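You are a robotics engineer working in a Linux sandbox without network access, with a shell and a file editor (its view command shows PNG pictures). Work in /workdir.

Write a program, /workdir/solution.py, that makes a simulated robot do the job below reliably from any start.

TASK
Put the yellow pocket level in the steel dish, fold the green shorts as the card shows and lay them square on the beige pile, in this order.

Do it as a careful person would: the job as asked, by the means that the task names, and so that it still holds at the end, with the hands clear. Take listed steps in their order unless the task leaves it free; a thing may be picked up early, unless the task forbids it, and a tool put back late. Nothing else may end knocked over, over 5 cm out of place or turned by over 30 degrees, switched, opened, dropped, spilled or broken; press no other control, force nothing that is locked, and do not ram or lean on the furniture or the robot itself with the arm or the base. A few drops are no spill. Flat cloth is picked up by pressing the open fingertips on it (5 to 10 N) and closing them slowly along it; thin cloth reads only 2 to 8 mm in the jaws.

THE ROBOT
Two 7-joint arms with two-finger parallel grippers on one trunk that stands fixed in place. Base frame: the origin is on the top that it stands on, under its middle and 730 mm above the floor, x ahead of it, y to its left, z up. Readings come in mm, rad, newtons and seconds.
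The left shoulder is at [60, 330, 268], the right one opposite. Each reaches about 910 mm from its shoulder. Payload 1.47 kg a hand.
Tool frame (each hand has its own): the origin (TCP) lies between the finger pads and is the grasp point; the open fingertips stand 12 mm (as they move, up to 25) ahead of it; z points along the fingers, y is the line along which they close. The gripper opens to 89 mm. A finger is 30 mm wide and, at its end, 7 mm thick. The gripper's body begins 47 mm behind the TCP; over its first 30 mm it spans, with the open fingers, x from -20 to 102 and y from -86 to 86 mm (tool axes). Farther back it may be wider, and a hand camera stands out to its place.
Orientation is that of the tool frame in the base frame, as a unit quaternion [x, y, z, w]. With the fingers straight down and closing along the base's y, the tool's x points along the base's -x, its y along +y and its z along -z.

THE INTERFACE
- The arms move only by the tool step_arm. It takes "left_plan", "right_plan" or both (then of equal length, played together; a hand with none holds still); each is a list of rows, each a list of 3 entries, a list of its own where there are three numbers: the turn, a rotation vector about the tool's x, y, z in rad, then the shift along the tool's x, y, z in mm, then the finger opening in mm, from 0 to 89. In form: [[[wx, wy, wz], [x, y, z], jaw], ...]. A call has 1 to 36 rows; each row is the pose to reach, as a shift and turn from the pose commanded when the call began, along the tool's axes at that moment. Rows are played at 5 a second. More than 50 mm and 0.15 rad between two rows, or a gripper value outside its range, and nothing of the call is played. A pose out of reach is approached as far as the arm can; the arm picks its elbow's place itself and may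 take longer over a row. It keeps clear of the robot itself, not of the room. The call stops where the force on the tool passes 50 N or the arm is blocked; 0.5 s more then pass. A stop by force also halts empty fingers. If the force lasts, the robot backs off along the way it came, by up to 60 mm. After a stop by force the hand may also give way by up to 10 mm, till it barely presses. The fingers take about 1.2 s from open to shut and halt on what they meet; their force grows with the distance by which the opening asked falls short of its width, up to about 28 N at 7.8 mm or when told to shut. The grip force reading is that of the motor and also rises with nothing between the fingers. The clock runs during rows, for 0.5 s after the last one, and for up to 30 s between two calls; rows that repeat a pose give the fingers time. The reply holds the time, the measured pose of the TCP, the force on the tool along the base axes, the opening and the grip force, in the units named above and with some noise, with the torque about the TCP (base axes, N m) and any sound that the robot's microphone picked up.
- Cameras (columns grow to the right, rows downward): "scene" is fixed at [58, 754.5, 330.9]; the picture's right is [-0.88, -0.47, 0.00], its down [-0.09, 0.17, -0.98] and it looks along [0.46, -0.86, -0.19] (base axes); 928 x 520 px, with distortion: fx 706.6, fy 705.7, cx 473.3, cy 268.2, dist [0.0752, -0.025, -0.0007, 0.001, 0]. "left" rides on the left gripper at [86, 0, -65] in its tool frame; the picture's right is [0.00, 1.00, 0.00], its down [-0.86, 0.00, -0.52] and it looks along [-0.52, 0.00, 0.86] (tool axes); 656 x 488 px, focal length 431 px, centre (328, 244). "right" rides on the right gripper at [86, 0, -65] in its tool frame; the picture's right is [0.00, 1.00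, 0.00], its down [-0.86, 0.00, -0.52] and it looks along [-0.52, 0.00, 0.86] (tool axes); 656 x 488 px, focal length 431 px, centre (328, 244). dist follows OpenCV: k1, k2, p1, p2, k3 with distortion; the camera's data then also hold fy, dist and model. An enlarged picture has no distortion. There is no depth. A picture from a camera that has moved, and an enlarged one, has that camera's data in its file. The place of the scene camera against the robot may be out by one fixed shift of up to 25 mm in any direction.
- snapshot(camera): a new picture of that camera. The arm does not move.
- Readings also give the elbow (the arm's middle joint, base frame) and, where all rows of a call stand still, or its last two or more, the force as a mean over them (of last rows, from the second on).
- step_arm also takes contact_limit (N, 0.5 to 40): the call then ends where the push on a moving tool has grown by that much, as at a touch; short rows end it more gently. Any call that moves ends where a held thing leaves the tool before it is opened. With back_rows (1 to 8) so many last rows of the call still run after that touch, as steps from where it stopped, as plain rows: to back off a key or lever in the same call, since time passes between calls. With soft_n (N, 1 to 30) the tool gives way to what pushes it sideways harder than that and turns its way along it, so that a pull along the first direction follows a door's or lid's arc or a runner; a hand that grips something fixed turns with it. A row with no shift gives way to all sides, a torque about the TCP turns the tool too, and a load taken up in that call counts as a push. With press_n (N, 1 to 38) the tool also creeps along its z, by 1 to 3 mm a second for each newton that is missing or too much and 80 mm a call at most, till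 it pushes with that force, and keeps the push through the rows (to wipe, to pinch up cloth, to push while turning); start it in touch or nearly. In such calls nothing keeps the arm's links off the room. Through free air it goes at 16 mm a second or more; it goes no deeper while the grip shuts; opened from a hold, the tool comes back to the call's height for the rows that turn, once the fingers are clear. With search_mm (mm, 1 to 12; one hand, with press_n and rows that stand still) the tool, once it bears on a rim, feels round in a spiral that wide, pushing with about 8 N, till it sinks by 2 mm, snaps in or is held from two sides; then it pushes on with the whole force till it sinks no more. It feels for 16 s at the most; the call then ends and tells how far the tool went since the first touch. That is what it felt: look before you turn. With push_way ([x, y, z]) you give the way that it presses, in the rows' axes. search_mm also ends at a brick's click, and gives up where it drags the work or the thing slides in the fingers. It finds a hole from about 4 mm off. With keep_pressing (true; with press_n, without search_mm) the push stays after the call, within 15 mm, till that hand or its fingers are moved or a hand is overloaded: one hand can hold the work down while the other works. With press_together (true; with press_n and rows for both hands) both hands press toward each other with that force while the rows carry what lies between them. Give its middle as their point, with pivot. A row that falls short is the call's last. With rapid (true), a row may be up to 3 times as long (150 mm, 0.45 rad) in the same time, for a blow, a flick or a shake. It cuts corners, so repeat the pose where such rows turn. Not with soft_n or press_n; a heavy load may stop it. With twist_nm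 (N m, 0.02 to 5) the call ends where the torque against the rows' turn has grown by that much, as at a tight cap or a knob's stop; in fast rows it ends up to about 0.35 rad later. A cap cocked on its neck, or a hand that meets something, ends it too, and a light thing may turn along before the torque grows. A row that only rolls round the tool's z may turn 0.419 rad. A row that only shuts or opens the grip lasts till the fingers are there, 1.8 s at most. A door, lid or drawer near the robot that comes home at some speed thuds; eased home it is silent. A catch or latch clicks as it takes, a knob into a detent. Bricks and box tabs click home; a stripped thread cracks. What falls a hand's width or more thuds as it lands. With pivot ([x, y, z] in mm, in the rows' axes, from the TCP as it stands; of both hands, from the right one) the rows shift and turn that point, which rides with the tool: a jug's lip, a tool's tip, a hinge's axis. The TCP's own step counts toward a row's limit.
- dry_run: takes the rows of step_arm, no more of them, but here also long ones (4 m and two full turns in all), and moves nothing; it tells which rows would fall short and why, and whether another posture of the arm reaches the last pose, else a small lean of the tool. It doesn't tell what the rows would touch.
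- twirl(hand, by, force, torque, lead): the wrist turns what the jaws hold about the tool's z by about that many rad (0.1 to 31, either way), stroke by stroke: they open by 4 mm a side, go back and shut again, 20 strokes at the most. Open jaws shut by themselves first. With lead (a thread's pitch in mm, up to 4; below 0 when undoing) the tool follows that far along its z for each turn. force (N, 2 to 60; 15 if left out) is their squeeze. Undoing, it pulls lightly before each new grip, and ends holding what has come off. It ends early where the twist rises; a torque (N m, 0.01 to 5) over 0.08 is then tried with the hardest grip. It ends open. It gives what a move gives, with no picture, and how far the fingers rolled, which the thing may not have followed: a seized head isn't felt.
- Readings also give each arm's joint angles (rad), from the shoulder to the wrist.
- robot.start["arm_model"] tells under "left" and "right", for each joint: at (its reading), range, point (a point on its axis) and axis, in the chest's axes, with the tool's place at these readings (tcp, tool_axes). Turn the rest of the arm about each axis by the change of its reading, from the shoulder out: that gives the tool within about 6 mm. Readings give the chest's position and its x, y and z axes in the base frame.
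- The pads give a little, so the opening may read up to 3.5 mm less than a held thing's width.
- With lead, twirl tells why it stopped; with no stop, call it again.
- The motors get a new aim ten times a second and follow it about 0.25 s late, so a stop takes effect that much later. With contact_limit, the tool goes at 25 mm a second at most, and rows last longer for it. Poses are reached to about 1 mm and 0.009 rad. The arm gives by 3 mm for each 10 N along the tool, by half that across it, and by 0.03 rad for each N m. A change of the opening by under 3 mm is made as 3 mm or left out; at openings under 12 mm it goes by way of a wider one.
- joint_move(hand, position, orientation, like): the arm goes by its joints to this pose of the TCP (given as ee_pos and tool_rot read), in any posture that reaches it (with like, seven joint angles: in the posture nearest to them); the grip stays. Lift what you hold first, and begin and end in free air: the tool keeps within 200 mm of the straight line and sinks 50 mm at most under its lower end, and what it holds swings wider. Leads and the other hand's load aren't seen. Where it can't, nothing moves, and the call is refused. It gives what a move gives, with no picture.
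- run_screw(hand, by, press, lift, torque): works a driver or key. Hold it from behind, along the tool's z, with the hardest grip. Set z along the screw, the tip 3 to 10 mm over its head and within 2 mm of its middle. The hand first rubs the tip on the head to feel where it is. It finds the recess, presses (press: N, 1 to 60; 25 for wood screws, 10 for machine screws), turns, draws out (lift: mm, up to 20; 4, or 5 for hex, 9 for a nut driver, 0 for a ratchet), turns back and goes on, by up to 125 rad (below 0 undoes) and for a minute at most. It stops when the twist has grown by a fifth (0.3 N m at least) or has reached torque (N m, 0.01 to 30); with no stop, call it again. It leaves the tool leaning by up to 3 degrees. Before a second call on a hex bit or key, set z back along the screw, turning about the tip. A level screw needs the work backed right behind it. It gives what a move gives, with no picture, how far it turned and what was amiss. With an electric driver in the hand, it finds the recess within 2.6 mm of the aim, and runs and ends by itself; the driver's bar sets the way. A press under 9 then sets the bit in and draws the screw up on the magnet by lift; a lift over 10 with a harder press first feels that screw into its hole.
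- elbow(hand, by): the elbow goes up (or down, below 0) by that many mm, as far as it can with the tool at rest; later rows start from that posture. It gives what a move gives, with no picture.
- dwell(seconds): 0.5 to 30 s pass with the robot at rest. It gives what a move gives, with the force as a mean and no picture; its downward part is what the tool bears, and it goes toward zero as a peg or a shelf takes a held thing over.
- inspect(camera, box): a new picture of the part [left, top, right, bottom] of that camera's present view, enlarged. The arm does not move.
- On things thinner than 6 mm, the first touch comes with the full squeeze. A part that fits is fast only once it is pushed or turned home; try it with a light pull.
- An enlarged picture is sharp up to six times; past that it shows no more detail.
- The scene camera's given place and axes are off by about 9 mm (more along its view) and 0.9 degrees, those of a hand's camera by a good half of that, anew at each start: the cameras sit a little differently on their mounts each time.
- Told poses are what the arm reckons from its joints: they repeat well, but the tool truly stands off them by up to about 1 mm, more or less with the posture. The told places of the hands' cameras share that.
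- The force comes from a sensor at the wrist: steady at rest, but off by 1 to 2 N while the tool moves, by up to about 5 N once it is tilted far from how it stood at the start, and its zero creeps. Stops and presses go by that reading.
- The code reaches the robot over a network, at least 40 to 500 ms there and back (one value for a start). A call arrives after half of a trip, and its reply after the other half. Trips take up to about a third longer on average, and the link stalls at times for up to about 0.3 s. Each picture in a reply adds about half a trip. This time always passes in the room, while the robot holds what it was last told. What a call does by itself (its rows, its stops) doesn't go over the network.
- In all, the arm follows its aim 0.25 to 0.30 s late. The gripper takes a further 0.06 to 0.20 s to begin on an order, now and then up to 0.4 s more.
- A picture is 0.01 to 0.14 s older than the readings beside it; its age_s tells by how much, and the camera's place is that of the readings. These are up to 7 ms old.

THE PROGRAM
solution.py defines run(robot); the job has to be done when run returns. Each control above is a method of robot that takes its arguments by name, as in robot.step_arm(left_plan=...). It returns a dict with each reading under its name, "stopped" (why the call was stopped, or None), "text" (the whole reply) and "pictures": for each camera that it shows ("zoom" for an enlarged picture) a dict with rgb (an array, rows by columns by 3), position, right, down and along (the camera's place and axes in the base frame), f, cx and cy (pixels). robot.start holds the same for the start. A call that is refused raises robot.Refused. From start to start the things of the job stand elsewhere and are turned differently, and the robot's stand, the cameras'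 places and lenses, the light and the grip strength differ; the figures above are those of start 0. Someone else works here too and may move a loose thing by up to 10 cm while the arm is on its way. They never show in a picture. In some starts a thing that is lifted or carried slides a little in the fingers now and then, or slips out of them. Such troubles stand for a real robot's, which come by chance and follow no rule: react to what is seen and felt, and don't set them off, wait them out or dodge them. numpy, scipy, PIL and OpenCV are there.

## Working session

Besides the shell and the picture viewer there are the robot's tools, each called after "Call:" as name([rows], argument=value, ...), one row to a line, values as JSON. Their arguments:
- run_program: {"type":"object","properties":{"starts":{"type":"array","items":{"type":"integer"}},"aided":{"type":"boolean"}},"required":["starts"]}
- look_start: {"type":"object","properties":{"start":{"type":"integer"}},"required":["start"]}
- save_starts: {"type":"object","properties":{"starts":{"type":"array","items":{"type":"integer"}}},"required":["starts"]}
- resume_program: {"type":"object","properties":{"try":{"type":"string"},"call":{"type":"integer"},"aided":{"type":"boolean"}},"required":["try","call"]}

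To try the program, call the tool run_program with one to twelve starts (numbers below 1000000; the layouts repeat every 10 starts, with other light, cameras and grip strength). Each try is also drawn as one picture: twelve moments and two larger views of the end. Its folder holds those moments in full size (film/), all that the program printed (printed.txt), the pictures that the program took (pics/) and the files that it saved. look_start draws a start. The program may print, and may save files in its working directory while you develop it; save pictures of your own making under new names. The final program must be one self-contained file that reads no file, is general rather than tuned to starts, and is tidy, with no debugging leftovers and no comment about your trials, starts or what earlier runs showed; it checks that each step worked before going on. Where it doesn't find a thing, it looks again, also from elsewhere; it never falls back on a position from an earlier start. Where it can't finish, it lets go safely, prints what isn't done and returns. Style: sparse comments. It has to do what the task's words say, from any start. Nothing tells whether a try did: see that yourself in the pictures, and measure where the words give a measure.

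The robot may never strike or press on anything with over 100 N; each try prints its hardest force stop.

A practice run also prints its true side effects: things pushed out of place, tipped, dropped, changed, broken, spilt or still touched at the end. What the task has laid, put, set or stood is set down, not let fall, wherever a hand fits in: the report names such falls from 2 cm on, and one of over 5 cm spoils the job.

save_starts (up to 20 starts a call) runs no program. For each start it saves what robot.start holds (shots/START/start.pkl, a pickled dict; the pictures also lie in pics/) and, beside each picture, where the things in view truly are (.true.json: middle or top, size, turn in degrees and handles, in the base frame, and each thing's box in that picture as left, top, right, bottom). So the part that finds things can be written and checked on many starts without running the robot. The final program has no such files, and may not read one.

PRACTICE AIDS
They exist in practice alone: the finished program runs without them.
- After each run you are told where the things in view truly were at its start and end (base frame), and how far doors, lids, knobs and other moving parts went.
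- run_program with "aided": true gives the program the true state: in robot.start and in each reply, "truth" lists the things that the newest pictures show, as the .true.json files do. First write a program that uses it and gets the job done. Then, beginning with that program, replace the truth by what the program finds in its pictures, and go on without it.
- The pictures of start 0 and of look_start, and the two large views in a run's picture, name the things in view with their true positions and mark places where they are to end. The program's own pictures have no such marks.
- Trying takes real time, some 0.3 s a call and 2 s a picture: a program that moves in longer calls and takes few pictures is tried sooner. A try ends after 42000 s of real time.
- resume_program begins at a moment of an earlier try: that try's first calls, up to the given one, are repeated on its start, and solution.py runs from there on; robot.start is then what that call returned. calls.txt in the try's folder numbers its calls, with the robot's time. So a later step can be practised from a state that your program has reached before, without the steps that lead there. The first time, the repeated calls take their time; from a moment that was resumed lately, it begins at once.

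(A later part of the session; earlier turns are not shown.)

```bash
cd /workdir; cat src/a_geo.py src/b_see.py src/c_cloth.py
```

```text
"""Puts the pocket level in the dish, then spreads and folds the shorts and lays them on the pile.

Lengths are in mm and angles in degrees, in the robot's base frame.
"""
from collections import namedtuple
from contextlib import suppress

import cv2
import numpy as np
from scipy.optimize import least_squares
from scipy.spatial import cKDTree
from scipy.spatial.transform import Rotation as Rot

HANDS = ("left", "right")
OTHER = {"left": "right", "right": "left"}
SIDE = {"left": 1.0, "right": -1.0}
CAMERA_AT = np.array([86.0, 0.0, -65.0])
CAMERA_TILT = 31.15
WRIST, WRIST_OFFSET, WRIST_RANGE = 247.0, 76.0, (142.0, 632.0)
DOWN = np.array([0.0, 0.0, -1.0])
OPEN = 89.0
SAFE = 300.0
WORK_DEPTH = 590.0

LEVEL = np.array([80.0, 18.0, 31.0])
DISH = np.array([130.0, 100.0, 20.0])
CARD = np.array([160.0, 420.0])
CARD_LEAN = 0.62
PILE_TOP = 32.0
# Outline of a folded pair from the corner where its two folds meet: x toward the waistband, y to the left.
FOLDED = np.array([[0, 0], [-12, -265], [15, -281], [45, -290], [160, -306], [180, -300], [193, -286], [193, -210],
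                   [212, -201], [248, -200], [264, -188], [266, 0]], float)
# Where the folded shorts' weight rests and how widely, and where along their left edge they may be gripped.
DRAG_CENTRE, DRAG_GYRATION = np.array([112.0, -125.0]), 150.0
DRAG_GRIPS, DRAG_INSET = (45.0, 150.0), 45.0
STACK = 11.0  # thickness of the folded shorts under a fingertip


class Trouble(Exception):
    """A step did not come out as it should; the job can be taken up again."""


# Geometry

def wrap(deg):
    return (deg + 180.0) % 360.0 - 180.0


def norm(v):
    return np.linalg.norm(v, axis=-1)


def unit(v):
    v = np.asarray(v, float)
    return v / (norm(v) + 1e-12)


def perp(v):
    return np.array([-v[1], v[0]])


def angle(v):
    return float(np.degrees(np.arctan2(v[1], v[0])))


def way(deg):
    return np.array([np.cos(np.radians(deg)), np.sin(np.radians(deg))])


def at(xy, z):
    return np.array([xy[0], xy[1], z], float)


def turn(axis, deg):
    return Rot.from_euler(axis, deg, degrees=True).as_matrix()


def tool(heading):
    """Fingers straight down, with the camera on the `heading` side."""
    return turn("z", heading) @ np.diag([1.0, -1.0, -1.0])


def swung(R, toward, deg):
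    """R with the fingertips swung toward a level direction."""
    return Rot.from_rotvec(np.radians(deg) * at(-perp(unit(toward)), 0)).as_matrix() @ R


def split(R):
    """The heading of a tool orientation and the rotation vector that swings it from straight down."""
    swing = Rot.align_vectors([R[:, 2]], [DOWN])[0]
    return angle(swing.inv().apply(R[:, 0])), swing.as_rotvec()


class Frame:
    """A place and a direction on the table."""

    def __init__(self, origin, yaw):
        self.origin, self.yaw = np.array(origin[:2], float), float(yaw)
        self.axes = np.array([way(yaw), way(yaw + 90)])

    def out(self, local):
        return self.origin + np.asarray(local, float) @ self.axes

    def into(self, points):
        return (np.asarray(points, float) - self.origin) @ self.axes.T

    def beyond(self, points, size):
        """Signed distance of points from a box of that size centred here."""
        q = np.abs(self.into(points)) - np.asarray(size)[:2] / 2
        return norm(np.maximum(q, 0)) + np.minimum(q.max(-1), 0)


def resampled(polygon, step=2.0):
    ring = np.vstack([polygon, polygon[:1]])
    s = np.r_[0, np.cumsum(norm(np.diff(ring, axis=0)))]
    t = np.arange(0, s[-1], step)
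    return np.stack([np.interp(t, s, ring[:, k]) for k in (0, 1)], 1)


def area(polygon):
    return cv2.contourArea(np.float32(polygon), True)


def middle(polygon):
    m = cv2.moments(np.float32(polygon))
    return np.array([m["m10"], m["m01"]]) / m["m00"]


def fitted(shape, outline, guess):
    """The frame near `guess` in which a shape lies best on an outline, and the typical distance left."""
    tree, points = cKDTree(outline), resampled(shape, 6.0)

    def miss(p):
        return tree.query(Frame(p[:2], p[2]).out(points))[0]

    fit = least_squares(miss, [*guess.origin, guess.yaw], loss="soft_l1", f_scale=3.0, x_scale=[1, 1, 0.3], max_nfev=60)
    return Frame(fit.x[:2], fit.x[2]), float(np.mean(fit.fun))


# Pictures

class View:
    """A hand camera's picture, with its colours taken relative to the bare table."""

    def __init__(self, picture, shift=(0, 0)):
        self.rgb = np.asarray(picture["rgb"])
        self.R = np.array([picture["right"], picture["down"], picture["along"]], float)
        self.pos = picture["position"] + np.asarray(shift) @ self.R[:2]
        self.f = float(picture["f"])
        self.c = np.array([picture["cx"], picture["cy"]], float) - 0.5
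        im = cv2.GaussianBlur(self.rgb.astype(np.float32), (0, 0), 1.0) + 6
        red, blue, light = np.log(im[..., 0] / im[..., 1]), np.log(im[..., 2] / im[..., 1]), im.mean(-1)
        plain = (np.abs(red) < 0.25) & (np.abs(blue) < 0.25) & (light < 250)
        if plain.sum() < 500:
            plain[:] = True
        plain &= light >= np.percentile(light[plain], 60)
        self.red, self.blue = red - np.median(red[plain]), blue - np.median(blue[plain])
        self.light = light / np.median(light[plain])

    def green(self):
        shade = np.clip(-self.blue - 0.4, 0, 1)
        return ((-self.red - 0.4 * self.blue > 0.1) & (self.red < 0.06 * shade - 0.005) & (self.blue < -0.09)
                & (self.light > 0.2 + 0.12 * self.blue))

    def beige(self):
        return (self.red > 0.03) & (self.blue < -0.1) & (self.blue > -0.75) & (self.light > 0.25)

    def yellow(self):
        return (self.blue < -0.75) & (self.light > 0.3) & ((self.red > 0.03) | (self.light > 0.45))

    def pixel(self, points):
        q = (np.asarray(points, float) - self.pos) @ self.R.T
        return q[..., :2] / np.maximum(q[..., 2:], 1e-3) * self.f + self.c

    def shows(self, points, z, margin=4):
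        px = self.pixel(np.c_[points, np.full(len(points), z)])
        return (px > margin).all(1) & (px < np.array(self.rgb.shape[1::-1]) - 1 - margin).all(1)

    def ray(self, px):
        d = (np.asarray(px, float) - self.c) / self.f
        return np.concatenate([d, np.ones_like(d[..., :1])], -1) @ self.R

    def on_level(self, px, z):
        d = self.ray(px)
        return (self.pos + d * (z - self.pos[2]) / np.minimum(d[..., 2:], -0.1))[..., :2]

    def from_above(self, image, grid, z):
        px = self.pixel(np.dstack([grid, np.full(grid.shape[:2], z)])).astype(np.float32)
        return cv2.remap(image.astype(np.float32), px[..., 0], px[..., 1], cv2.INTER_LINEAR, borderMode=cv2.BORDER_REPLICATE)

    def outlines(self, mask, z):
        """Counter-clockwise outlines of a mask's patches as they lie at height z, the largest first."""
        mask = cv2.morphologyEx(mask.astype(np.uint8), cv2.MORPH_OPEN, np.ones((3, 3)))
        mask = cv2.morphologyEx(mask, cv2.MORPH_CLOSE, np.ones((5, 5)))
        found = []
        for contour in cv2.findContours(mask, cv2.RETR_EXTERNAL, cv2.CHAIN_APPROX_NONE)[0]:
            if cv2.contourArea(contour) > 60:
                outline = resampled(self.on_level(contour[:, 0], z))
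                found.append(outline if area(outline) > 0 else outline[::-1])
        return sorted(found, key=area, reverse=True)


def grid_about(centre, half, step):
    s = np.arange(-half, half + step / 2, step)
    return np.asarray(centre[:2]) + np.dstack(np.meshgrid(s, s))


def find_level(view):
    strong = view.yellow()
    if strong.sum() < 60:
        return None
    lit = view.light > 0.55 * np.percentile(view.light[strong], 90)
    glossy = (view.red > 0.05) & (view.blue < -0.3)
    for mask in ((strong | glossy) & lit, strong & lit):
        labels = cv2.connectedComponents(cv2.morphologyEx(mask.astype(np.uint8), cv2.MORPH_CLOSE, np.ones((7, 7))))[1]
        seeded = np.flatnonzero(np.bincount(labels[strong & lit & (view.red < 0.22)]) > 40)
        for outline in view.outlines(np.isin(labels, seeded[seeded > 0]), LEVEL[2] * 0.6):
            centre, size, yaw = cv2.minAreaRect(np.float32(outline))
            if 62 < max(size) < 118 and 11 < min(size) < 52 and centre[0] > -50 and view.shows(outline, LEVEL[2] * 0.6).all():
                return Frame(centre, yaw if size[0] > size[1] else yaw + 90)
    return None


def find_dish(view, centre, half):
    """The rectangle of the dish's size whose four sides stand out most from a plain surround."""
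    step = 2.0
    grid = grid_about(centre, half + 100, step)
    grey = cv2.GaussianBlur(view.from_above(np.log(view.light), grid, DISH[2]), (0, 0), 0.8)
    slope = np.dstack([cv2.Sobel(grey, cv2.CV_32F, 1, 0), cv2.Sobel(grey, cv2.CV_32F, 0, 1)]) / 8
    slope *= view.shows(grid.reshape(-1, 2), DISH[2]).reshape(grey.shape + (1,))
    tinted = view.from_above(view.green() | view.beige(), grid, DISH[2])
    around = grid_about((0, 0), 100, step)

    def mean_over(image, where):
        return cv2.matchTemplate(np.float32(image), np.float32(where / where.sum()), cv2.TM_CCORR)

    best = 0.0, None
    for yaw in range(0, 180, 5):
        frame = Frame((0, 0), yaw)
        local, off = frame.into(around), frame.beyond(around, DISH)
        sides = []
        for k in (0, 1):
            across = np.minimum(np.abs(slope @ frame.axes[k]), 0.2)
            for sign in (1, -1):
                side = (np.abs(sign * local[..., k] - DISH[k] / 2 + 1) < 4) & (np.abs(local[..., 1 - k]) < DISH[1 - k] / 2 - 12)
                sides.append(mean_over(across, side))
        score = np.prod(np.maximum(sides, 1e-4), axis=0) ** 0.25
        score -= mean_over(np.minimum(norm(slope), 0.2), (off > 14) & (off < 26)) + 0.1 * mean_over(tinted, off < 0)
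        r, c = np.unravel_index(np.argmax(score), score.shape)
        if score[r, c] > best[0]:
            best = score[r, c], Frame(grid[r + len(around) // 2, c + len(around) // 2], yaw)
    log("   dish score %.3f" % best[0])  #dev
    return best[1] if best[0] > 0.07 and norm(best[1].origin) > 110 else None


def find_pile(view):
    for outline in view.outlines(view.beige(), PILE_TOP)[:3]:
        if not 45000 < area(outline) < 90000:
            continue
        guesses = [Frame(middle(outline) - Frame((0, 0), yaw).out(middle(FOLDED)), yaw) for yaw in range(0, 360, 45)]
        frame, miss = min((fitted(FOLDED, outline, guess) for guess in guesses), key=lambda fit: fit[1])
        log("   pile miss %.1f" % miss)  #dev
        if miss < 9:
            return Frame(frame.origin, wrap(frame.yaw))
    return None


def find_card(views):
    """The footprint of the leaning card, from its lines of print."""
    rays = []
    for view in views:
        light = view.rgb.astype(np.float32).mean(-1) + 6
        paper = cv2.morphologyEx(light, cv2.MORPH_CLOSE, np.ones((1, 9)))
        tinted = cv2.dilate((view.blue < -0.2).astype(np.uint8), np.ones((9, 9))) > 0
        white, depth = (paper * view.light > 0.4 * light) & ~tinted, 1 - light / paper
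        ink = white & (depth > max(0.1, 6 * np.median(depth[white]) if white.any() else 0))
        dense = cv2.blur(ink.astype(np.float32), (31, 25)) > 0.08
        count, labels = cv2.connectedComponents(dense.astype(np.uint8))
        for label in range(1, count):
            px = np.argwhere(ink & (labels == label))[:, ::-1]
            if len(px) > 600 and np.ptp(view.on_level(px, 0), axis=0).max() > 210 and view.on_level(px, 0)[:, 0].min() > 300:
                rays.append((view, px))
    if not rays:
        return None
    view, px = max(rays, key=lambda found: len(found[1]))
    low = view.on_level(px, 15)
    rays = [(view, px) for view, px in rays if abs(np.median(view.on_level(px, 15)[:, 1]) - np.median(low[:, 1])) < 0.7 * CARD[1]]
    yaw = max(np.arange(-30, 30, 0.5), key=lambda a: (np.histogram(low @ way(a), np.arange(0, 1200, 3))[0] ** 2).sum())
    front = np.percentile(low @ way(yaw), 1) - 15
    normal, along = at(way(yaw), -CARD_LEAN), []
    for view, px in rays:
        d = view.ray(px)
        along.append((view.pos + d * ((front - view.pos @ normal) / (d @ normal))[:, None])[:, :2] @ way(yaw + 90))
    right = min(np.percentile(a, 0.5) for a in along) - 25
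    return Frame(Frame((0, 0), yaw).out(np.array([front, right]) + CARD / 2), yaw)


# The shorts' outline

Corner = namedtuple("Corner", "point ahead behind")  # with the ways of its two edges, counter-clockwise


def shorts_in(view, z=6, least=20000):
    outlines = view.outlines(view.green(), z)
    return outlines[0] if outlines and area(outlines[0]) > least else None


def bends(outline, k=12):
    a, b = outline - np.roll(outline, k, 0), np.roll(outline, -k, 0) - outline
    return np.degrees(np.arctan2(a[:, 0] * b[:, 1] - a[:, 1] * b[:, 0], (a * b).sum(1)))


def corner_at(outline, i):
    ahead, behind = (unit(np.diff(outline.take([i + 4 * s, i + 25 * s], 0, mode="wrap"), axis=0)[0]) for s in (1, -1))
    return Corner(outline[i], ahead, behind)


def corner_near(outline, point, reach=25):
    near = norm(outline - point) < reach
    return corner_at(outline, int(np.argmax(np.where(near, bends(outline), -999)))) if near.any() else None


def outermost(outline, direction):
    return corner_near(outline, outline[np.argmax(outline @ way(direction))])


def sharp_bends(outline, least=38):
    bend = bends(outline)
    return np.flatnonzero((bend > least) & (bend >= np.max([np.roll(bend, k) for k in range(-10, 11)], axis=0)))


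def find_waist(outline, direction):
    """The corners, counter-clockwise, of a waistband that lies open on one side of the outline."""
    bend, n, best = bends(outline), len(outline), None
    for i in sharp_bends(outline, 30):
        for j in sharp_bends(outline, 30):
            chord = outline[j] - outline[i]
            inward = perp(unit(chord))
            if not 295 < norm(chord) < 380 or inward @ way(direction) > -0.7:
                continue
            bow = np.abs((outline.take(np.arange(i, i + (j - i) % n), 0, mode="wrap") - outline[i]) @ inward).max()
            seams = min(unit(outline[(i - 55) % n] - outline[i]) @ inward, unit(outline[(j + 55) % n] - outline[j]) @ inward)
            score = bend[i] + bend[j] - bow
            if bow < 42 and seams > 0.7 and (best is None or score > best[0]):
                best = score, (corner_at(outline, i), corner_at(outline, j))


def inside(outline, points):
    contour = np.float32(outline)
    return np.array([cv2.pointPolygonTest(contour, (float(x), float(y)), False) > 0 for x, y in points])


def inner_hems(view, body, seam=0.0):
    """The legs' inner hem corners, left then right, in a frame on the waistband that points away from the legs."""
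    along, across = np.arange(-540.0, -340.0, 2.0), seam + np.arange(-130.0, 131.0, 2.0)
    grid = body.out(np.dstack(np.meshgrid(along, across, indexing="ij")))
    cloth = cv2.medianBlur((view.from_above(view.green(), grid, 4) > 0.5).astype(np.uint8), 5) > 0
    ends = np.where(cloth.any(0), along[cloth.argmax(0)], 0)
    hem = max(np.percentile(ends[side], 20) for side in (across > seam + 40, across < seam - 40))
    bare = across[ends > hem + 34]
    runs = [run for run in np.split(bare, np.flatnonzero(np.diff(bare) > 3) + 1) if len(run)]
    gap = min(runs, key=lambda run: np.abs(run - seam).min()) if runs else [seam]
    strips = [(ends[np.abs(across - edge - side * 26) < 12], edge) for side, edge in ((1, gap[-1]), (-1, gap[0]))]
    if hem > -385 or not all(len(strip) and np.median(strip) < -385 for strip, _ in strips):
        return None
    return np.array([[np.median(strip), edge] for strip, edge in strips])


def folded_edge(outline, yaw):
    """A frame on the far end of the straight edge of shorts that lie leg on leg, pointing to the waist."""
    frame = Frame(middle(outline), yaw)
    for _ in range(4):
        local = frame.into(outline)
        top = np.percentile(local[:, 0], 94)
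        stations = np.arange(top - 260, top - 40, 10)
        edge = [local[np.abs(local[:, 0] - s) < 5, 1].max(initial=-500) for s in stations]
        slope, offset = np.polyfit(stations, edge, 1)
        frame = Frame(frame.out([top, offset + slope * top]), frame.yaw + np.degrees(np.arctan(slope)))
    return frame


def span_at(local, x):
    """The right and left ends of an outline's cross-section."""
    band = local[np.abs(local[:, 0] - x) < 8, 1]
    return (band.min(), band.max()) if len(band) else (0.0, 0.0)


def box_edges(outline, frame):
    """Where the lowest and the highest x and y of an outline lie from those of a folded pair in that frame."""
    local = frame.into(outline)
    return np.array([local.min(0) - FOLDED.min(0), local.max(0) - FOLDED.max(0)])


def misfit(outline, frame):
    """How far an outline sticks out beyond a folded pair in that frame, and how far it stays short of one."""
    local, shape = frame.into(outline), resampled(FOLDED)
    beyond = cKDTree(shape).query(local)[0] * ~inside(shape, local)
    short = cKDTree(local).query(shape)[0] * ~inside(local, shape)
    return np.percentile(beyond, 99), np.percentile(short, 99)
```

```bash
cd /workdir; cat src/d_arms.py src/e_site.py
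```

```text
# The arms

class Chain:
    """One arm's joints and reach."""

    def __init__(self, start, hand):
        model, chest = start["arm_model"][hand], np.array(start["chest position"], float)
        self.side, self.home, self.range = SIDE[hand], np.array(model["at"]), np.array(model["range"])
        self.points = np.array(model["point"]) + chest
        self.axes = np.array([unit(axis) for axis in model["axis"]])
        self.tcp, self.R = np.array(model["tcp"]) + chest, Rot.from_matrix(np.array(model["tool_axes"]).T).as_matrix()
        self.shoulder = self.points[0]

    def forward(self, q):
        R, t = np.eye(3), np.zeros(3)
        for joint, point in zip(Rot.from_rotvec(self.axes * (q - self.home)[:, None]).as_matrix(), self.points):
            t = t + R @ (point - joint @ point)
            R = R @ joint
        return R @ self.tcp + t, R @ self.R

    def bearing(self, p):
        d = np.asarray(p)[..., :2] - self.shoulder[:2]
        return np.degrees(np.arctan2(d[..., 1], d[..., 0]))

    def spin(self, p, heading):
        """About what the last joint reads."""
        return wrap(heading - self.bearing(p))

    def posture(self, p, R):
        """Joint angles with the elbow up."""
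        wrist = p - WRIST * R[:, 2]
        rest = self.side * np.radians([-self.bearing(wrist), 0, 0, 0, 0, 0, self.spin(wrist, split(R)[0])]) + [0, -0.2, 0, 1.7, 0, 1.3, 0]
        low, high = self.range[:, 0] + 0.06, self.range[:, 1] - 0.06
        rest = np.clip(rest, low + 0.01, high - 0.01)

        def miss(q):
            tcp, axes = self.forward(q)
            return np.r_[tcp - p, 300 * Rot.from_matrix(axes.T @ R).as_rotvec(), (q - rest) * [0.5, 0.02, 60, 0.02, 0.1, 0.02, 0.05]]

        return least_squares(miss, rest, bounds=(low, high), max_nfev=60).x

    def excess(self, p, pointing):
        """By how much the wrist would be too far from the shoulder or, below 0, too near to it."""
        d = p - WRIST * pointing - self.shoulder
        along = (d * pointing).sum(-1, keepdims=True)
        far = np.hypot(along[..., 0], norm(d - along * pointing) - WRIST_OFFSET) - WRIST_RANGE[1]
        near = norm(d[..., :2]) - WRIST_OFFSET * np.abs(pointing[..., 2]) - WRIST_RANGE[0] + np.maximum(0, 0.15 * d[..., 2])
        return np.where(far > 0, far, np.minimum(near, 0))

    def leaning(self, p, R):
        """The orientation nearest to R with which the arm reaches p."""
        sign, out = np.sign(self.excess(p, R[:, 2])), p[:2] - self.shoulder[:2]
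        if sign == 0:
            return R
        low, high = 0.0, 50.0
        for _ in range(8):
            mid = (low + high) / 2
            low, high = (mid, high) if sign * self.excess(p, swung(R, out, sign * mid)[:, 2]) > 0 else (low, mid)
        return swung(R, out, sign * high)


def aimed(eye, heading):
    """The tool pose that puts its camera at `eye`, looking straight down."""
    R = tool(heading) @ turn("y", CAMERA_TILT)
    return eye - R @ CAMERA_AT, R


def parking(hand):
    return np.array([300, SIDE[hand] * 440, 400]), tool(0), OPEN


class Arms:
    """Moves in the base frame. A goal maps hands to (position, orientation, jaw); None or nothing keeps what is."""

    def __init__(self, robot):
        self.robot, self.last = robot, robot.start
        self.chain = {hand: Chain(robot.start, hand) for hand in HANDS}
        self.jaw = {hand: min(self.gap(hand), OPEN) for hand in HANDS}
        self.told = {hand: self.measured(hand) for hand in HANDS}
        self.wanted = {hand: self.told[hand][1] for hand in HANDS}
        self.camera_shift = {hand: np.zeros(2) for hand in HANDS}

    def measured(self, hand):
        return np.array(self.last[hand + "_ee_pos"], float), Rot.from_quat(self.last[hand + "_tool_rot"]).as_matrix()

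    def pos(self, hand):
        return self.told[hand][0].copy()

    def gap(self, hand):
        return float(self.last[hand + "_finger_gap"])

    def force(self, hand):
        return np.array(self.last[hand + "_force"], float)

    def holds(self, hand):
        return self.jaw[hand] == 0 and self.gap(hand) > 1.5

    def look(self, hand):
        return View(self.robot.snapshot(camera=hand)["pictures"][hand], self.camera_shift[hand])

    def plans(self, poses):
        plans = {}
        for hand, rows in poses.items():
            p0, R0 = self.told[hand]
            plans[hand + "_plan"] = [[Rot.from_matrix(R0.T @ R).as_rotvec().tolist(), (R0.T @ (p - p0)).tolist(), float(jaw)] for p, R, jaw in rows]
        return plans

    def play(self, poses, **options):
        """Plays rows of (position, orientation, jaw) and tells whether they were all reached."""
        for i in range(0, max(map(len, poses.values())), 36):
            part = {hand: rows[i:i + 36] for hand, rows in poses.items()}
            self.last = self.robot.step_arm(**self.plans(part), **options)
            reached = not self.last["stopped"] and "out of reach" not in self.last["text"]
            if not reached: log("   !!", self.last["stopped"], *[l for l in self.last["text"].split("\n") if "reach" in l][:3])  #dev
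            for hand, rows in part.items():
                p, R, self.jaw[hand] = rows[-1]
                self.told[hand] = (p, R) if reached and "press_n" not in options else self.measured(hand)
            if not reached:
                return False
        return True

    def leg(self, hand, start, end, count):
        """Rows between two poses, turning the way round that the last joint allows."""
        chain, rows = self.chain[hand], []
        ends = []
        for p, R, jaw in (start, end):
            heading, swing = split(R)
            wrist = p - WRIST * R[:, 2]
            ends.append(np.r_[p, chain.bearing(wrist) + chain.spin(wrist, heading), swing, jaw])
        for v in np.linspace(*ends, count + 1):
            rows.append((v[:3], chain.leaning(v[:3], Rot.from_rotvec(v[4:7]).as_matrix() @ tool(v[3])), v[7]))
        return rows

    def route(self, goals, step, most_turn):
        """The rows that lead through the goals, and the orientations asked for at the end."""
        hands = sorted({hand for goal in goals for hand in goal})
        asked = {hand: (self.pos(hand), self.wanted[hand], self.jaw[hand]) for hand in hands}
        now, poses = {}, {hand: [] for hand in hands}
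        for hand, (p, R, jaw) in asked.items():
            astray = Rot.from_matrix(self.told[hand][1].T @ self.chain[hand].leaning(p, R)).magnitude() > 0.012
            now[hand] = (p, self.told[hand][1] if astray else R, jaw)
        for goal in goals:
            asked = {hand: [old if new is None else np.array(new, float) for old, new in zip(asked[hand], (*goal.get(hand, ()), None, None, None))]
                     for hand in hands}
            asked = {h: (np.array([*v[0][:2], max(v[0][2], -99 if most_turn == 0.5 else ghost_floor(self, h))]), *v[1:]) for h, v in asked.items()}  #dev
            count = max(1, int(np.ceil(max(norm(asked[hand][0] - now[hand][0]) for hand in hands) / step)))
            for _ in range(12):
                legs = {hand: self.leg(hand, now[hand], asked[hand], count) for hand in hands}
                worst = max(Rot.from_matrix(a[1].T @ b[1]).magnitude() for rows in legs.values() for a, b in zip(rows, rows[1:]))
                if worst <= most_turn:
                    break
                count = min(int(np.ceil(count * worst / most_turn)), 100)
            for hand in hands:
                poses[hand] += legs[hand][1:]
            now = asked
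        return poses, {hand: asked[hand][1] for hand in hands}

    def go(self, *goals, step=48.0, hold=0, **options):
        poses, asked = self.route(goals, step, 0.38 if options.get("rapid") else 0.135)
        self.wanted.update(asked)
        return self.play({hand: rows + rows[-1:] * hold for hand, rows in poses.items()}, **options)

    def lower(self, hand, z, limit):
        """Goes down to a height, or till a touch is felt twice at the same place."""
        free = self.force(hand)[2]
        for _ in range(5):
            before = self.pos(hand)[2]
            if self.go({hand: (at(self.pos(hand), z),)}, contact_limit=limit):
                return
            if not self.last["stopped"]:
                break
            if before - self.pos(hand)[2] < 3:
                return
        # Close to its own shoulder the arm only gets down in plain rows.
        while self.pos(hand)[2] > z + 1 and self.force(hand)[2] < free + limit / 2:
            if not self.go({hand: (at(self.pos(hand), max(z, self.pos(hand)[2] - 6)),)}, hold=1):
                return

    def reaches(self, *goals):
        poses = self.route(goals, 130, 0.5)[0]
        try:
            text = self.robot.dry_run(**self.plans({hand: rows[:36] for hand, rows in poses.items()}))["text"]
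        except self.robot.Refused:
            return True
        if "short" in text: log("   ??", text.replace("\n", " / ")[:330])  #dev
        return "short" not in text

    def ready_for(self, *goals):
        """Whether the hands can go on through the goals, if need be after a change of posture."""
        if self.reaches(*goals):
            return True
        for hand in goals[0]:
            self.jump(hand, self.pos(hand), self.wanted[hand])
        return self.reaches(*goals)

    def swing(self, hand, p, R):
        """Goes by the joints and tells whether the arm has ended in its usual posture."""
        lean = self.chain[hand].leaning(p, R)
        usual = self.chain[hand].posture(p, lean)
        self.last = self.robot.joint_move(hand=hand, position=p.tolist(), orientation=Rot.from_matrix(lean).as_quat().tolist(), like=usual.tolist())
        self.told[hand], self.wanted[hand] = self.measured(hand), R
        if np.abs(usual - self.last[hand + "_joint angles"])[:5].max() > 0.5: log("   !! posture", hand, np.degrees(usual).round(), np.degrees(self.last[hand + "_joint angles"]).round())  #dev
        return np.abs(usual - self.last[hand + "_joint angles"])[:5].max() < 1.0

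    def jump(self, hand, p, R):
        with suppress(self.robot.Refused):
            if not self.swing(hand, p, R):
                self.swing(hand, *parking(hand)[:2])
                self.swing(hand, p, R)
        if norm(self.pos(hand) - p) >= 10: log("   !! refused jump", hand, p)  #dev
        return norm(self.pos(hand) - p) < 10

    def away(self, hand, p, R, distance, by):
        return norm(self.pos(hand) - p) > distance or Rot.from_matrix(self.wanted[hand].T @ R).magnitude() > by

    def travel(self, goal):
        """Takes empty hands to their goals; long ways lead over a safe height and end in a fresh posture."""
        far = [hand for hand, (p, R, _) in goal.items() if self.away(hand, p, R, 130, 0.6)]
        heights = {hand: SAFE if hand in far else p[2] for hand, (p, _, _) in goal.items()}
        rise = {hand: (at(self.pos(hand), z), None, goal[hand][2]) for hand, z in heights.items() if self.pos(hand)[2] < min(z, SAFE) - 20}
        if rise:
            self.go(rise, step=100, hold=1, rapid=True)
        across = {hand: (at(goal[hand][0], max(goal[hand][0][2], SAFE)), goal[hand][1]) for hand in far}
        for _ in range(2):
            across = {hand: pose for hand, pose in across.items() if self.pos(hand)[2] < 110 or not self.jump(hand, *pose)}
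        if across and not self.go(across):
            raise Trouble("a hand can't get to its place")
        rest = {hand: (p, R, jaw) for hand, (p, R, jaw) in goal.items() if self.away(hand, p, R, 4, 0.02) or jaw != self.jaw[hand]}
        if rest and not self.go(rest, step=100, hold=1, rapid=True):
            raise Trouble("a hand can't get to its place")
        log("   q", *[(h[0], np.degrees(self.last[h + "_joint angles"]).round().astype(int).tolist()) for h in goal if abs(self.pos(h)[2] - 400) > 2])  #dev


# Room to work

# In a frame of its own: the hands' stations as (x, y, z, heading), the table that the cloth sweeps, and the next grips.
Lay = namedtuple("Lay", "stations cloth then")


def both(x, span, z):
    return {"left": (x, span / 2, z, -90), "right": (x, -span / 2, z, 90)}


def trail_lay(hand):
    s = SIDE[hand]
    stations = [{hand: (0, -s * 130, 650, -s * 90)}, {hand: (0, s * 330, 300, -s * 90)}]
    return Lay(stations, [(-60, -s * 150), (60, -s * 150), (110, s * 150), (-110, s * 150)],
               {**stations[-1], OTHER[hand]: (0, -s * 110, 30, s * 90)})


def diagonal_lay(hand, span=480):
    s = SIDE[hand]
    stations = [both(-295, span, 520), both(-385, min(span, 450), 500), both(-55, span, 260), both(0, span, 75)]
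    return Lay(stations, [(20, s * 260), (-370, s * 190), (-260, -s * 30), (-120, -s * 240), (20, -s * 260)],
               {**stations[-1], hand: (-300, s * 150, 30, 0)})


def hem_lay(span=480):
    stations = [both(260, span, 540), both(450, span, 505), both(330, span, 435), both(150, min(span, 400), 240), both(80, min(span, 350), 90)]
    return Lay(stations, [(470, 190), (250, 240), (60, 200), (60, -200), (250, -240), (470, -190)], both(425, 310, 30))


def waist_lay(span=315):
    stations = [both(-250, span, 560), both(-460, span, 505), both(-445, span, 478), both(0, span, 34)]
    return Lay(stations, [(30, 178), (-200, 240), (-410, 245), (-435, 0), (-410, -245), (-200, -240), (30, -178)],
               {"left": (-415, -25, 30, 0), "right": (-8, 0, 30, 180)})


def loose_lay(hands):
    stations = [{hand: (x, SIDE[hand] * 130 * (len(hands) - 1), z, -SIDE[hand] * 90) for hand in hands} for x, z in ((-300, 420), (-100, 80))]
    return Lay(stations, waist_lay().cloth, {})


def centre_lay(span=430):
    ramp = V.get("ramp", 100)  #dev
    stations = [{"left": (-span / 2, y, z, 0), "right": (span / 2, y, z - drop, 180)}
                for y, z, drop in ((-150, 380, 60), (-250 - ramp, 345, 80), (-240, 285, 80), (0, 34, 0))]
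    return Lay(stations, [(-240, 20), (-220, -240 - ramp), (40, -240 - ramp), (250, -240), (250, 20)],
               {"left": (-18, -6, 30, 90), "right": (-25, -190, 30, 90)})


def half_lay(right=(17, -210)):
    """Ends with the shorts on the outline FOLDED, and with the right hand at `right`."""
    stations = [{"left": (25 + x, -31, z, 90), "right": (right[0] + x, right[1], z, 90)}
                for x, z in ((200, 330), (275, 310), (262, 268), (25, 62), (0, 44))]
    return Lay(stations, [*FOLDED, (310, -200), (310, 0)], {"left": (120, 0, 30, 0)})


def over(value, limit, scale):
    return (np.maximum(value - limit, 0) / scale) ** 2


def filled(polygon, step=60):
    hull = cv2.convexHull(np.float32(polygon))[:, 0]
    grid = grid_about(middle(hull), 420, step).reshape(-1, 2)
    return np.vstack([hull, resampled(hull, step), grid[inside(hull, grid)]])


def turned(vectors, yaws):
    c, s = np.cos(np.radians(yaws)), np.sin(np.radians(yaws))
    return np.stack([c * vectors[..., 0] - s * vectors[..., 1], s * vectors[..., 0] + c * vectors[..., 1]], -1)


def placed(origins, yaws, local):
    """Local points in each of many frames."""
    return origins[:, None] + turned(np.atleast_2d(local), yaws[:, None])


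def dragged(yaws, grips, points, steps=6):
    """Origins and directions of the folded shorts as they trail behind a grip that is drawn through the points."""
    lever = grips - DRAG_CENTRE
    pivot = lever / (norm(lever) ** 2 + DRAG_GYRATION ** 2)[:, None]
    track = [(points[0] - turned(grips, yaws), yaws)]
    for start, end in zip(points, points[1:]):
        shift = (end - start) / steps
        for k in range(1, steps + 1):
            arm = turned(pivot, yaws)
            yaws = yaws + np.degrees(arm[:, 0] * shift[:, 1] - arm[:, 1] * shift[:, 0])
            track.append((start + k * shift - turned(grips, yaws), yaws))
    return track


def ranked(origins, yaws, cost, count=6):
    """The cheapest frames that differ from each other."""
    for _ in range(count):
        best = np.argmin(cost)
        log("   place", origins[best], "%.0f" % yaws[best], "cost %.1f" % cost.min())  #dev
        yield Frame(origins[best], yaws[best])
        cost = np.where((norm(origins - origins[best]) < 35) & (np.abs(yaws - yaws[best]) < 12), np.inf, cost)


class Site:
    """What stands on the table, and what it costs to bring cloth or hands near it."""

    def __init__(self, chain, card, dish, pile):
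        self.chain, self.card, self.dish, self.pile = chain, card, dish, pile

    def off_pile(self, points):
        low, high = FOLDED.min(0), FOLDED.max(0)
        return Frame(self.pile.out((low + high) / 2), self.pile.yaw).beyond(points, high - low)

    def floor(self, xy):
        return PILE_TOP if self.off_pile(xy) < 30 else DISH[2] if self.dish.beyond(xy, DISH) < 35 else 0.0

    def clear(self, xy):
        """Whether a hand can go down there."""
        return (xy[0] < WORK_DEPTH + 45 and self.card.beyond(xy, CARD) > 35 and self.dish.beyond(xy, DISH) > 25 and norm(xy) > 115
                and all(norm(xy - chain.shoulder[:2]) > 125 for chain in self.chain.values()))

    def hindrance(self, points, mind_pile=True):
        cost = over(-self.card.beyond(points, CARD), -15, 8) + over(points[..., 0], WORK_DEPTH + 70, 10)
        cost += over(-self.dish.beyond(points, DISH), -15, 25) + mind_pile * over(-self.off_pile(points), 0, 50)
        cost += over(-points[..., 1], max(370, 70 - self.dish.origin[1]), 25)
        for post in (np.zeros(2), *(chain.shoulder[:2] for chain in self.chain.values())):
            cost += over(-norm(points - post), -70, 20) + over(-norm(points - post), -150, 120)
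        return cost.max(-1) + 3 * cost.mean(-1)

    def effort(self, origins, yaws, station):
        places = {hand: placed(origins, yaws, entry)[:, 0] for hand, entry in station.items()}
        cost = np.zeros(len(origins))
        for hand, (_, _, z, heading) in station.items():
            chain, xy = self.chain[hand], places[hand]
            out = xy - chain.shoulder[:2]
            reach = norm(out) + 1e-6
            p = np.c_[xy, np.full(len(xy), z)]
            upright = chain.excess(p, DOWN)
            lean = np.sign(upright) * np.radians(18 + z / 25)
            leaning = chain.excess(p, np.c_[out * (np.sin(lean) / reach)[:, None], -np.cos(lean)])
            cost += over(np.abs(upright), 0, 25 + z / 5)
            cost += over(leaning * np.sign(upright), 0, 6)
            cost += over(xy[:, 0], WORK_DEPTH, 5) + over(-xy[:, 0], -60, 6) + over(-reach, -140, 6)
            cost += over(-norm(xy), -130, 6) + over(-norm(xy - self.chain[OTHER[hand]].shoulder[:2]), -235, 10)
            cost += over(np.abs(yaws + heading - chain.bearing(xy)), 160, 2)
            if z < SAFE:
                cost += over(-self.card.beyond(xy, CARD), -75, 6)
            if z < 40:
                cost += over(-self.dish.beyond(xy, DISH), -70, 8) + over(-self.off_pile(xy), -45, 15)
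            if OTHER[hand] in places:
                other = places[OTHER[hand]] - chain.shoulder[:2]
                nearest = np.clip((other * out).sum(1) / reach ** 2, 0, 1)[:, None] * out
                cost += over(-norm(other - nearest), -175, 8)
        return cost

    def strain(self, hand, xy, heading=None):
        """The effort of one grip on the table."""
        heading = self.chain[hand].bearing(xy) if heading is None else heading
        return self.effort(xy[None], np.zeros(1), {hand: (0, 0, 50, heading)})[0]

    def cost(self, lay, origins, yaws):
        return (sum(self.effort(origins, yaws, station) for station in (*lay.stations, lay.then))
                + self.hindrance(placed(origins, yaws, filled(lay.cloth))))

    def places(self, lay):
        """Frames in which a lay has room, the best first."""
        x, y, yaws = np.mgrid[20:WORK_DEPTH + 1:15, -480:400:15, -48:49:8].reshape(3, -1)
        origins = np.c_[x, y]
        keep = np.argsort(sum(self.effort(origins, yaws, station) for station in (lay.then, lay.stations[1], lay.stations[-1])))[:5000]
        return ranked(origins[keep], yaws[keep], self.cost(lay, origins[keep], yaws[keep]) + (yaws[keep] / 40) ** 2)

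    def drag_cost(self, track):
        cost = np.max([self.hindrance(placed(*state, filled(FOLDED)), False) for state in track[::2]], axis=0)
        return cost + (sum(np.abs(b[1] - a[1]) for a, b in zip(track, track[1:])) / 12) ** 2

    def landings(self):
        """Frames in which to lay the last fold down, so that one pull brings it square onto the pile; the best first."""
        rng, count = np.random.default_rng(0), 3000
        grips = np.c_[rng.uniform(*DRAG_GRIPS, count), np.full(count, -DRAG_INSET)]
        points = [self.pile.out(grips)]
        lengths = rng.uniform(140, 300, count)
        for _ in range(2):
            pulls = np.radians(self.pile.yaw + rng.uniform(60, 150, count))
            points.append(points[-1] - lengths[:, None] * np.c_[np.cos(pulls), np.sin(pulls)])
        track = dragged(np.full(count, self.pile.yaw), grips, points)
        return ranked(*track[-1], self.drag_cost(track) + self.cost(half_lay(), *track[-1]) + lengths / 100)

    def drag(self, start):
        """The grip on shorts that lie in the frame `start`, and their frames on the way onto the pile."""
        along, bend = (v.ravel() for v in np.meshgrid(np.linspace(*DRAG_GRIPS, 30), np.linspace(-0.3, 0.3, 25)))
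        grips = np.c_[along, np.full(len(along), -DRAG_INSET)]
        first, last = start.out(grips), self.pile.out(grips)
        via = (first + last) / 2 + bend[:, None] * turned(last - first, 90)
        track = dragged(np.full(len(via), start.yaw), grips, [first, via, last])
        best = np.argmin(self.drag_cost(track) + wrap(track[-1][1] - self.pile.yaw) ** 2 + (bend / 0.2) ** 2)
        log("   drag", start.origin, "%.1f" % start.yaw, "grip", grips[best], "bend %.2f" % bend[best], "yaws", np.array([s[1][best] for s in track[::3]]), "for %.1f" % self.pile.yaw)  #dev
        return grips[best], [Frame(origins[best], yaws[best]) for origins, yaws in track]
```

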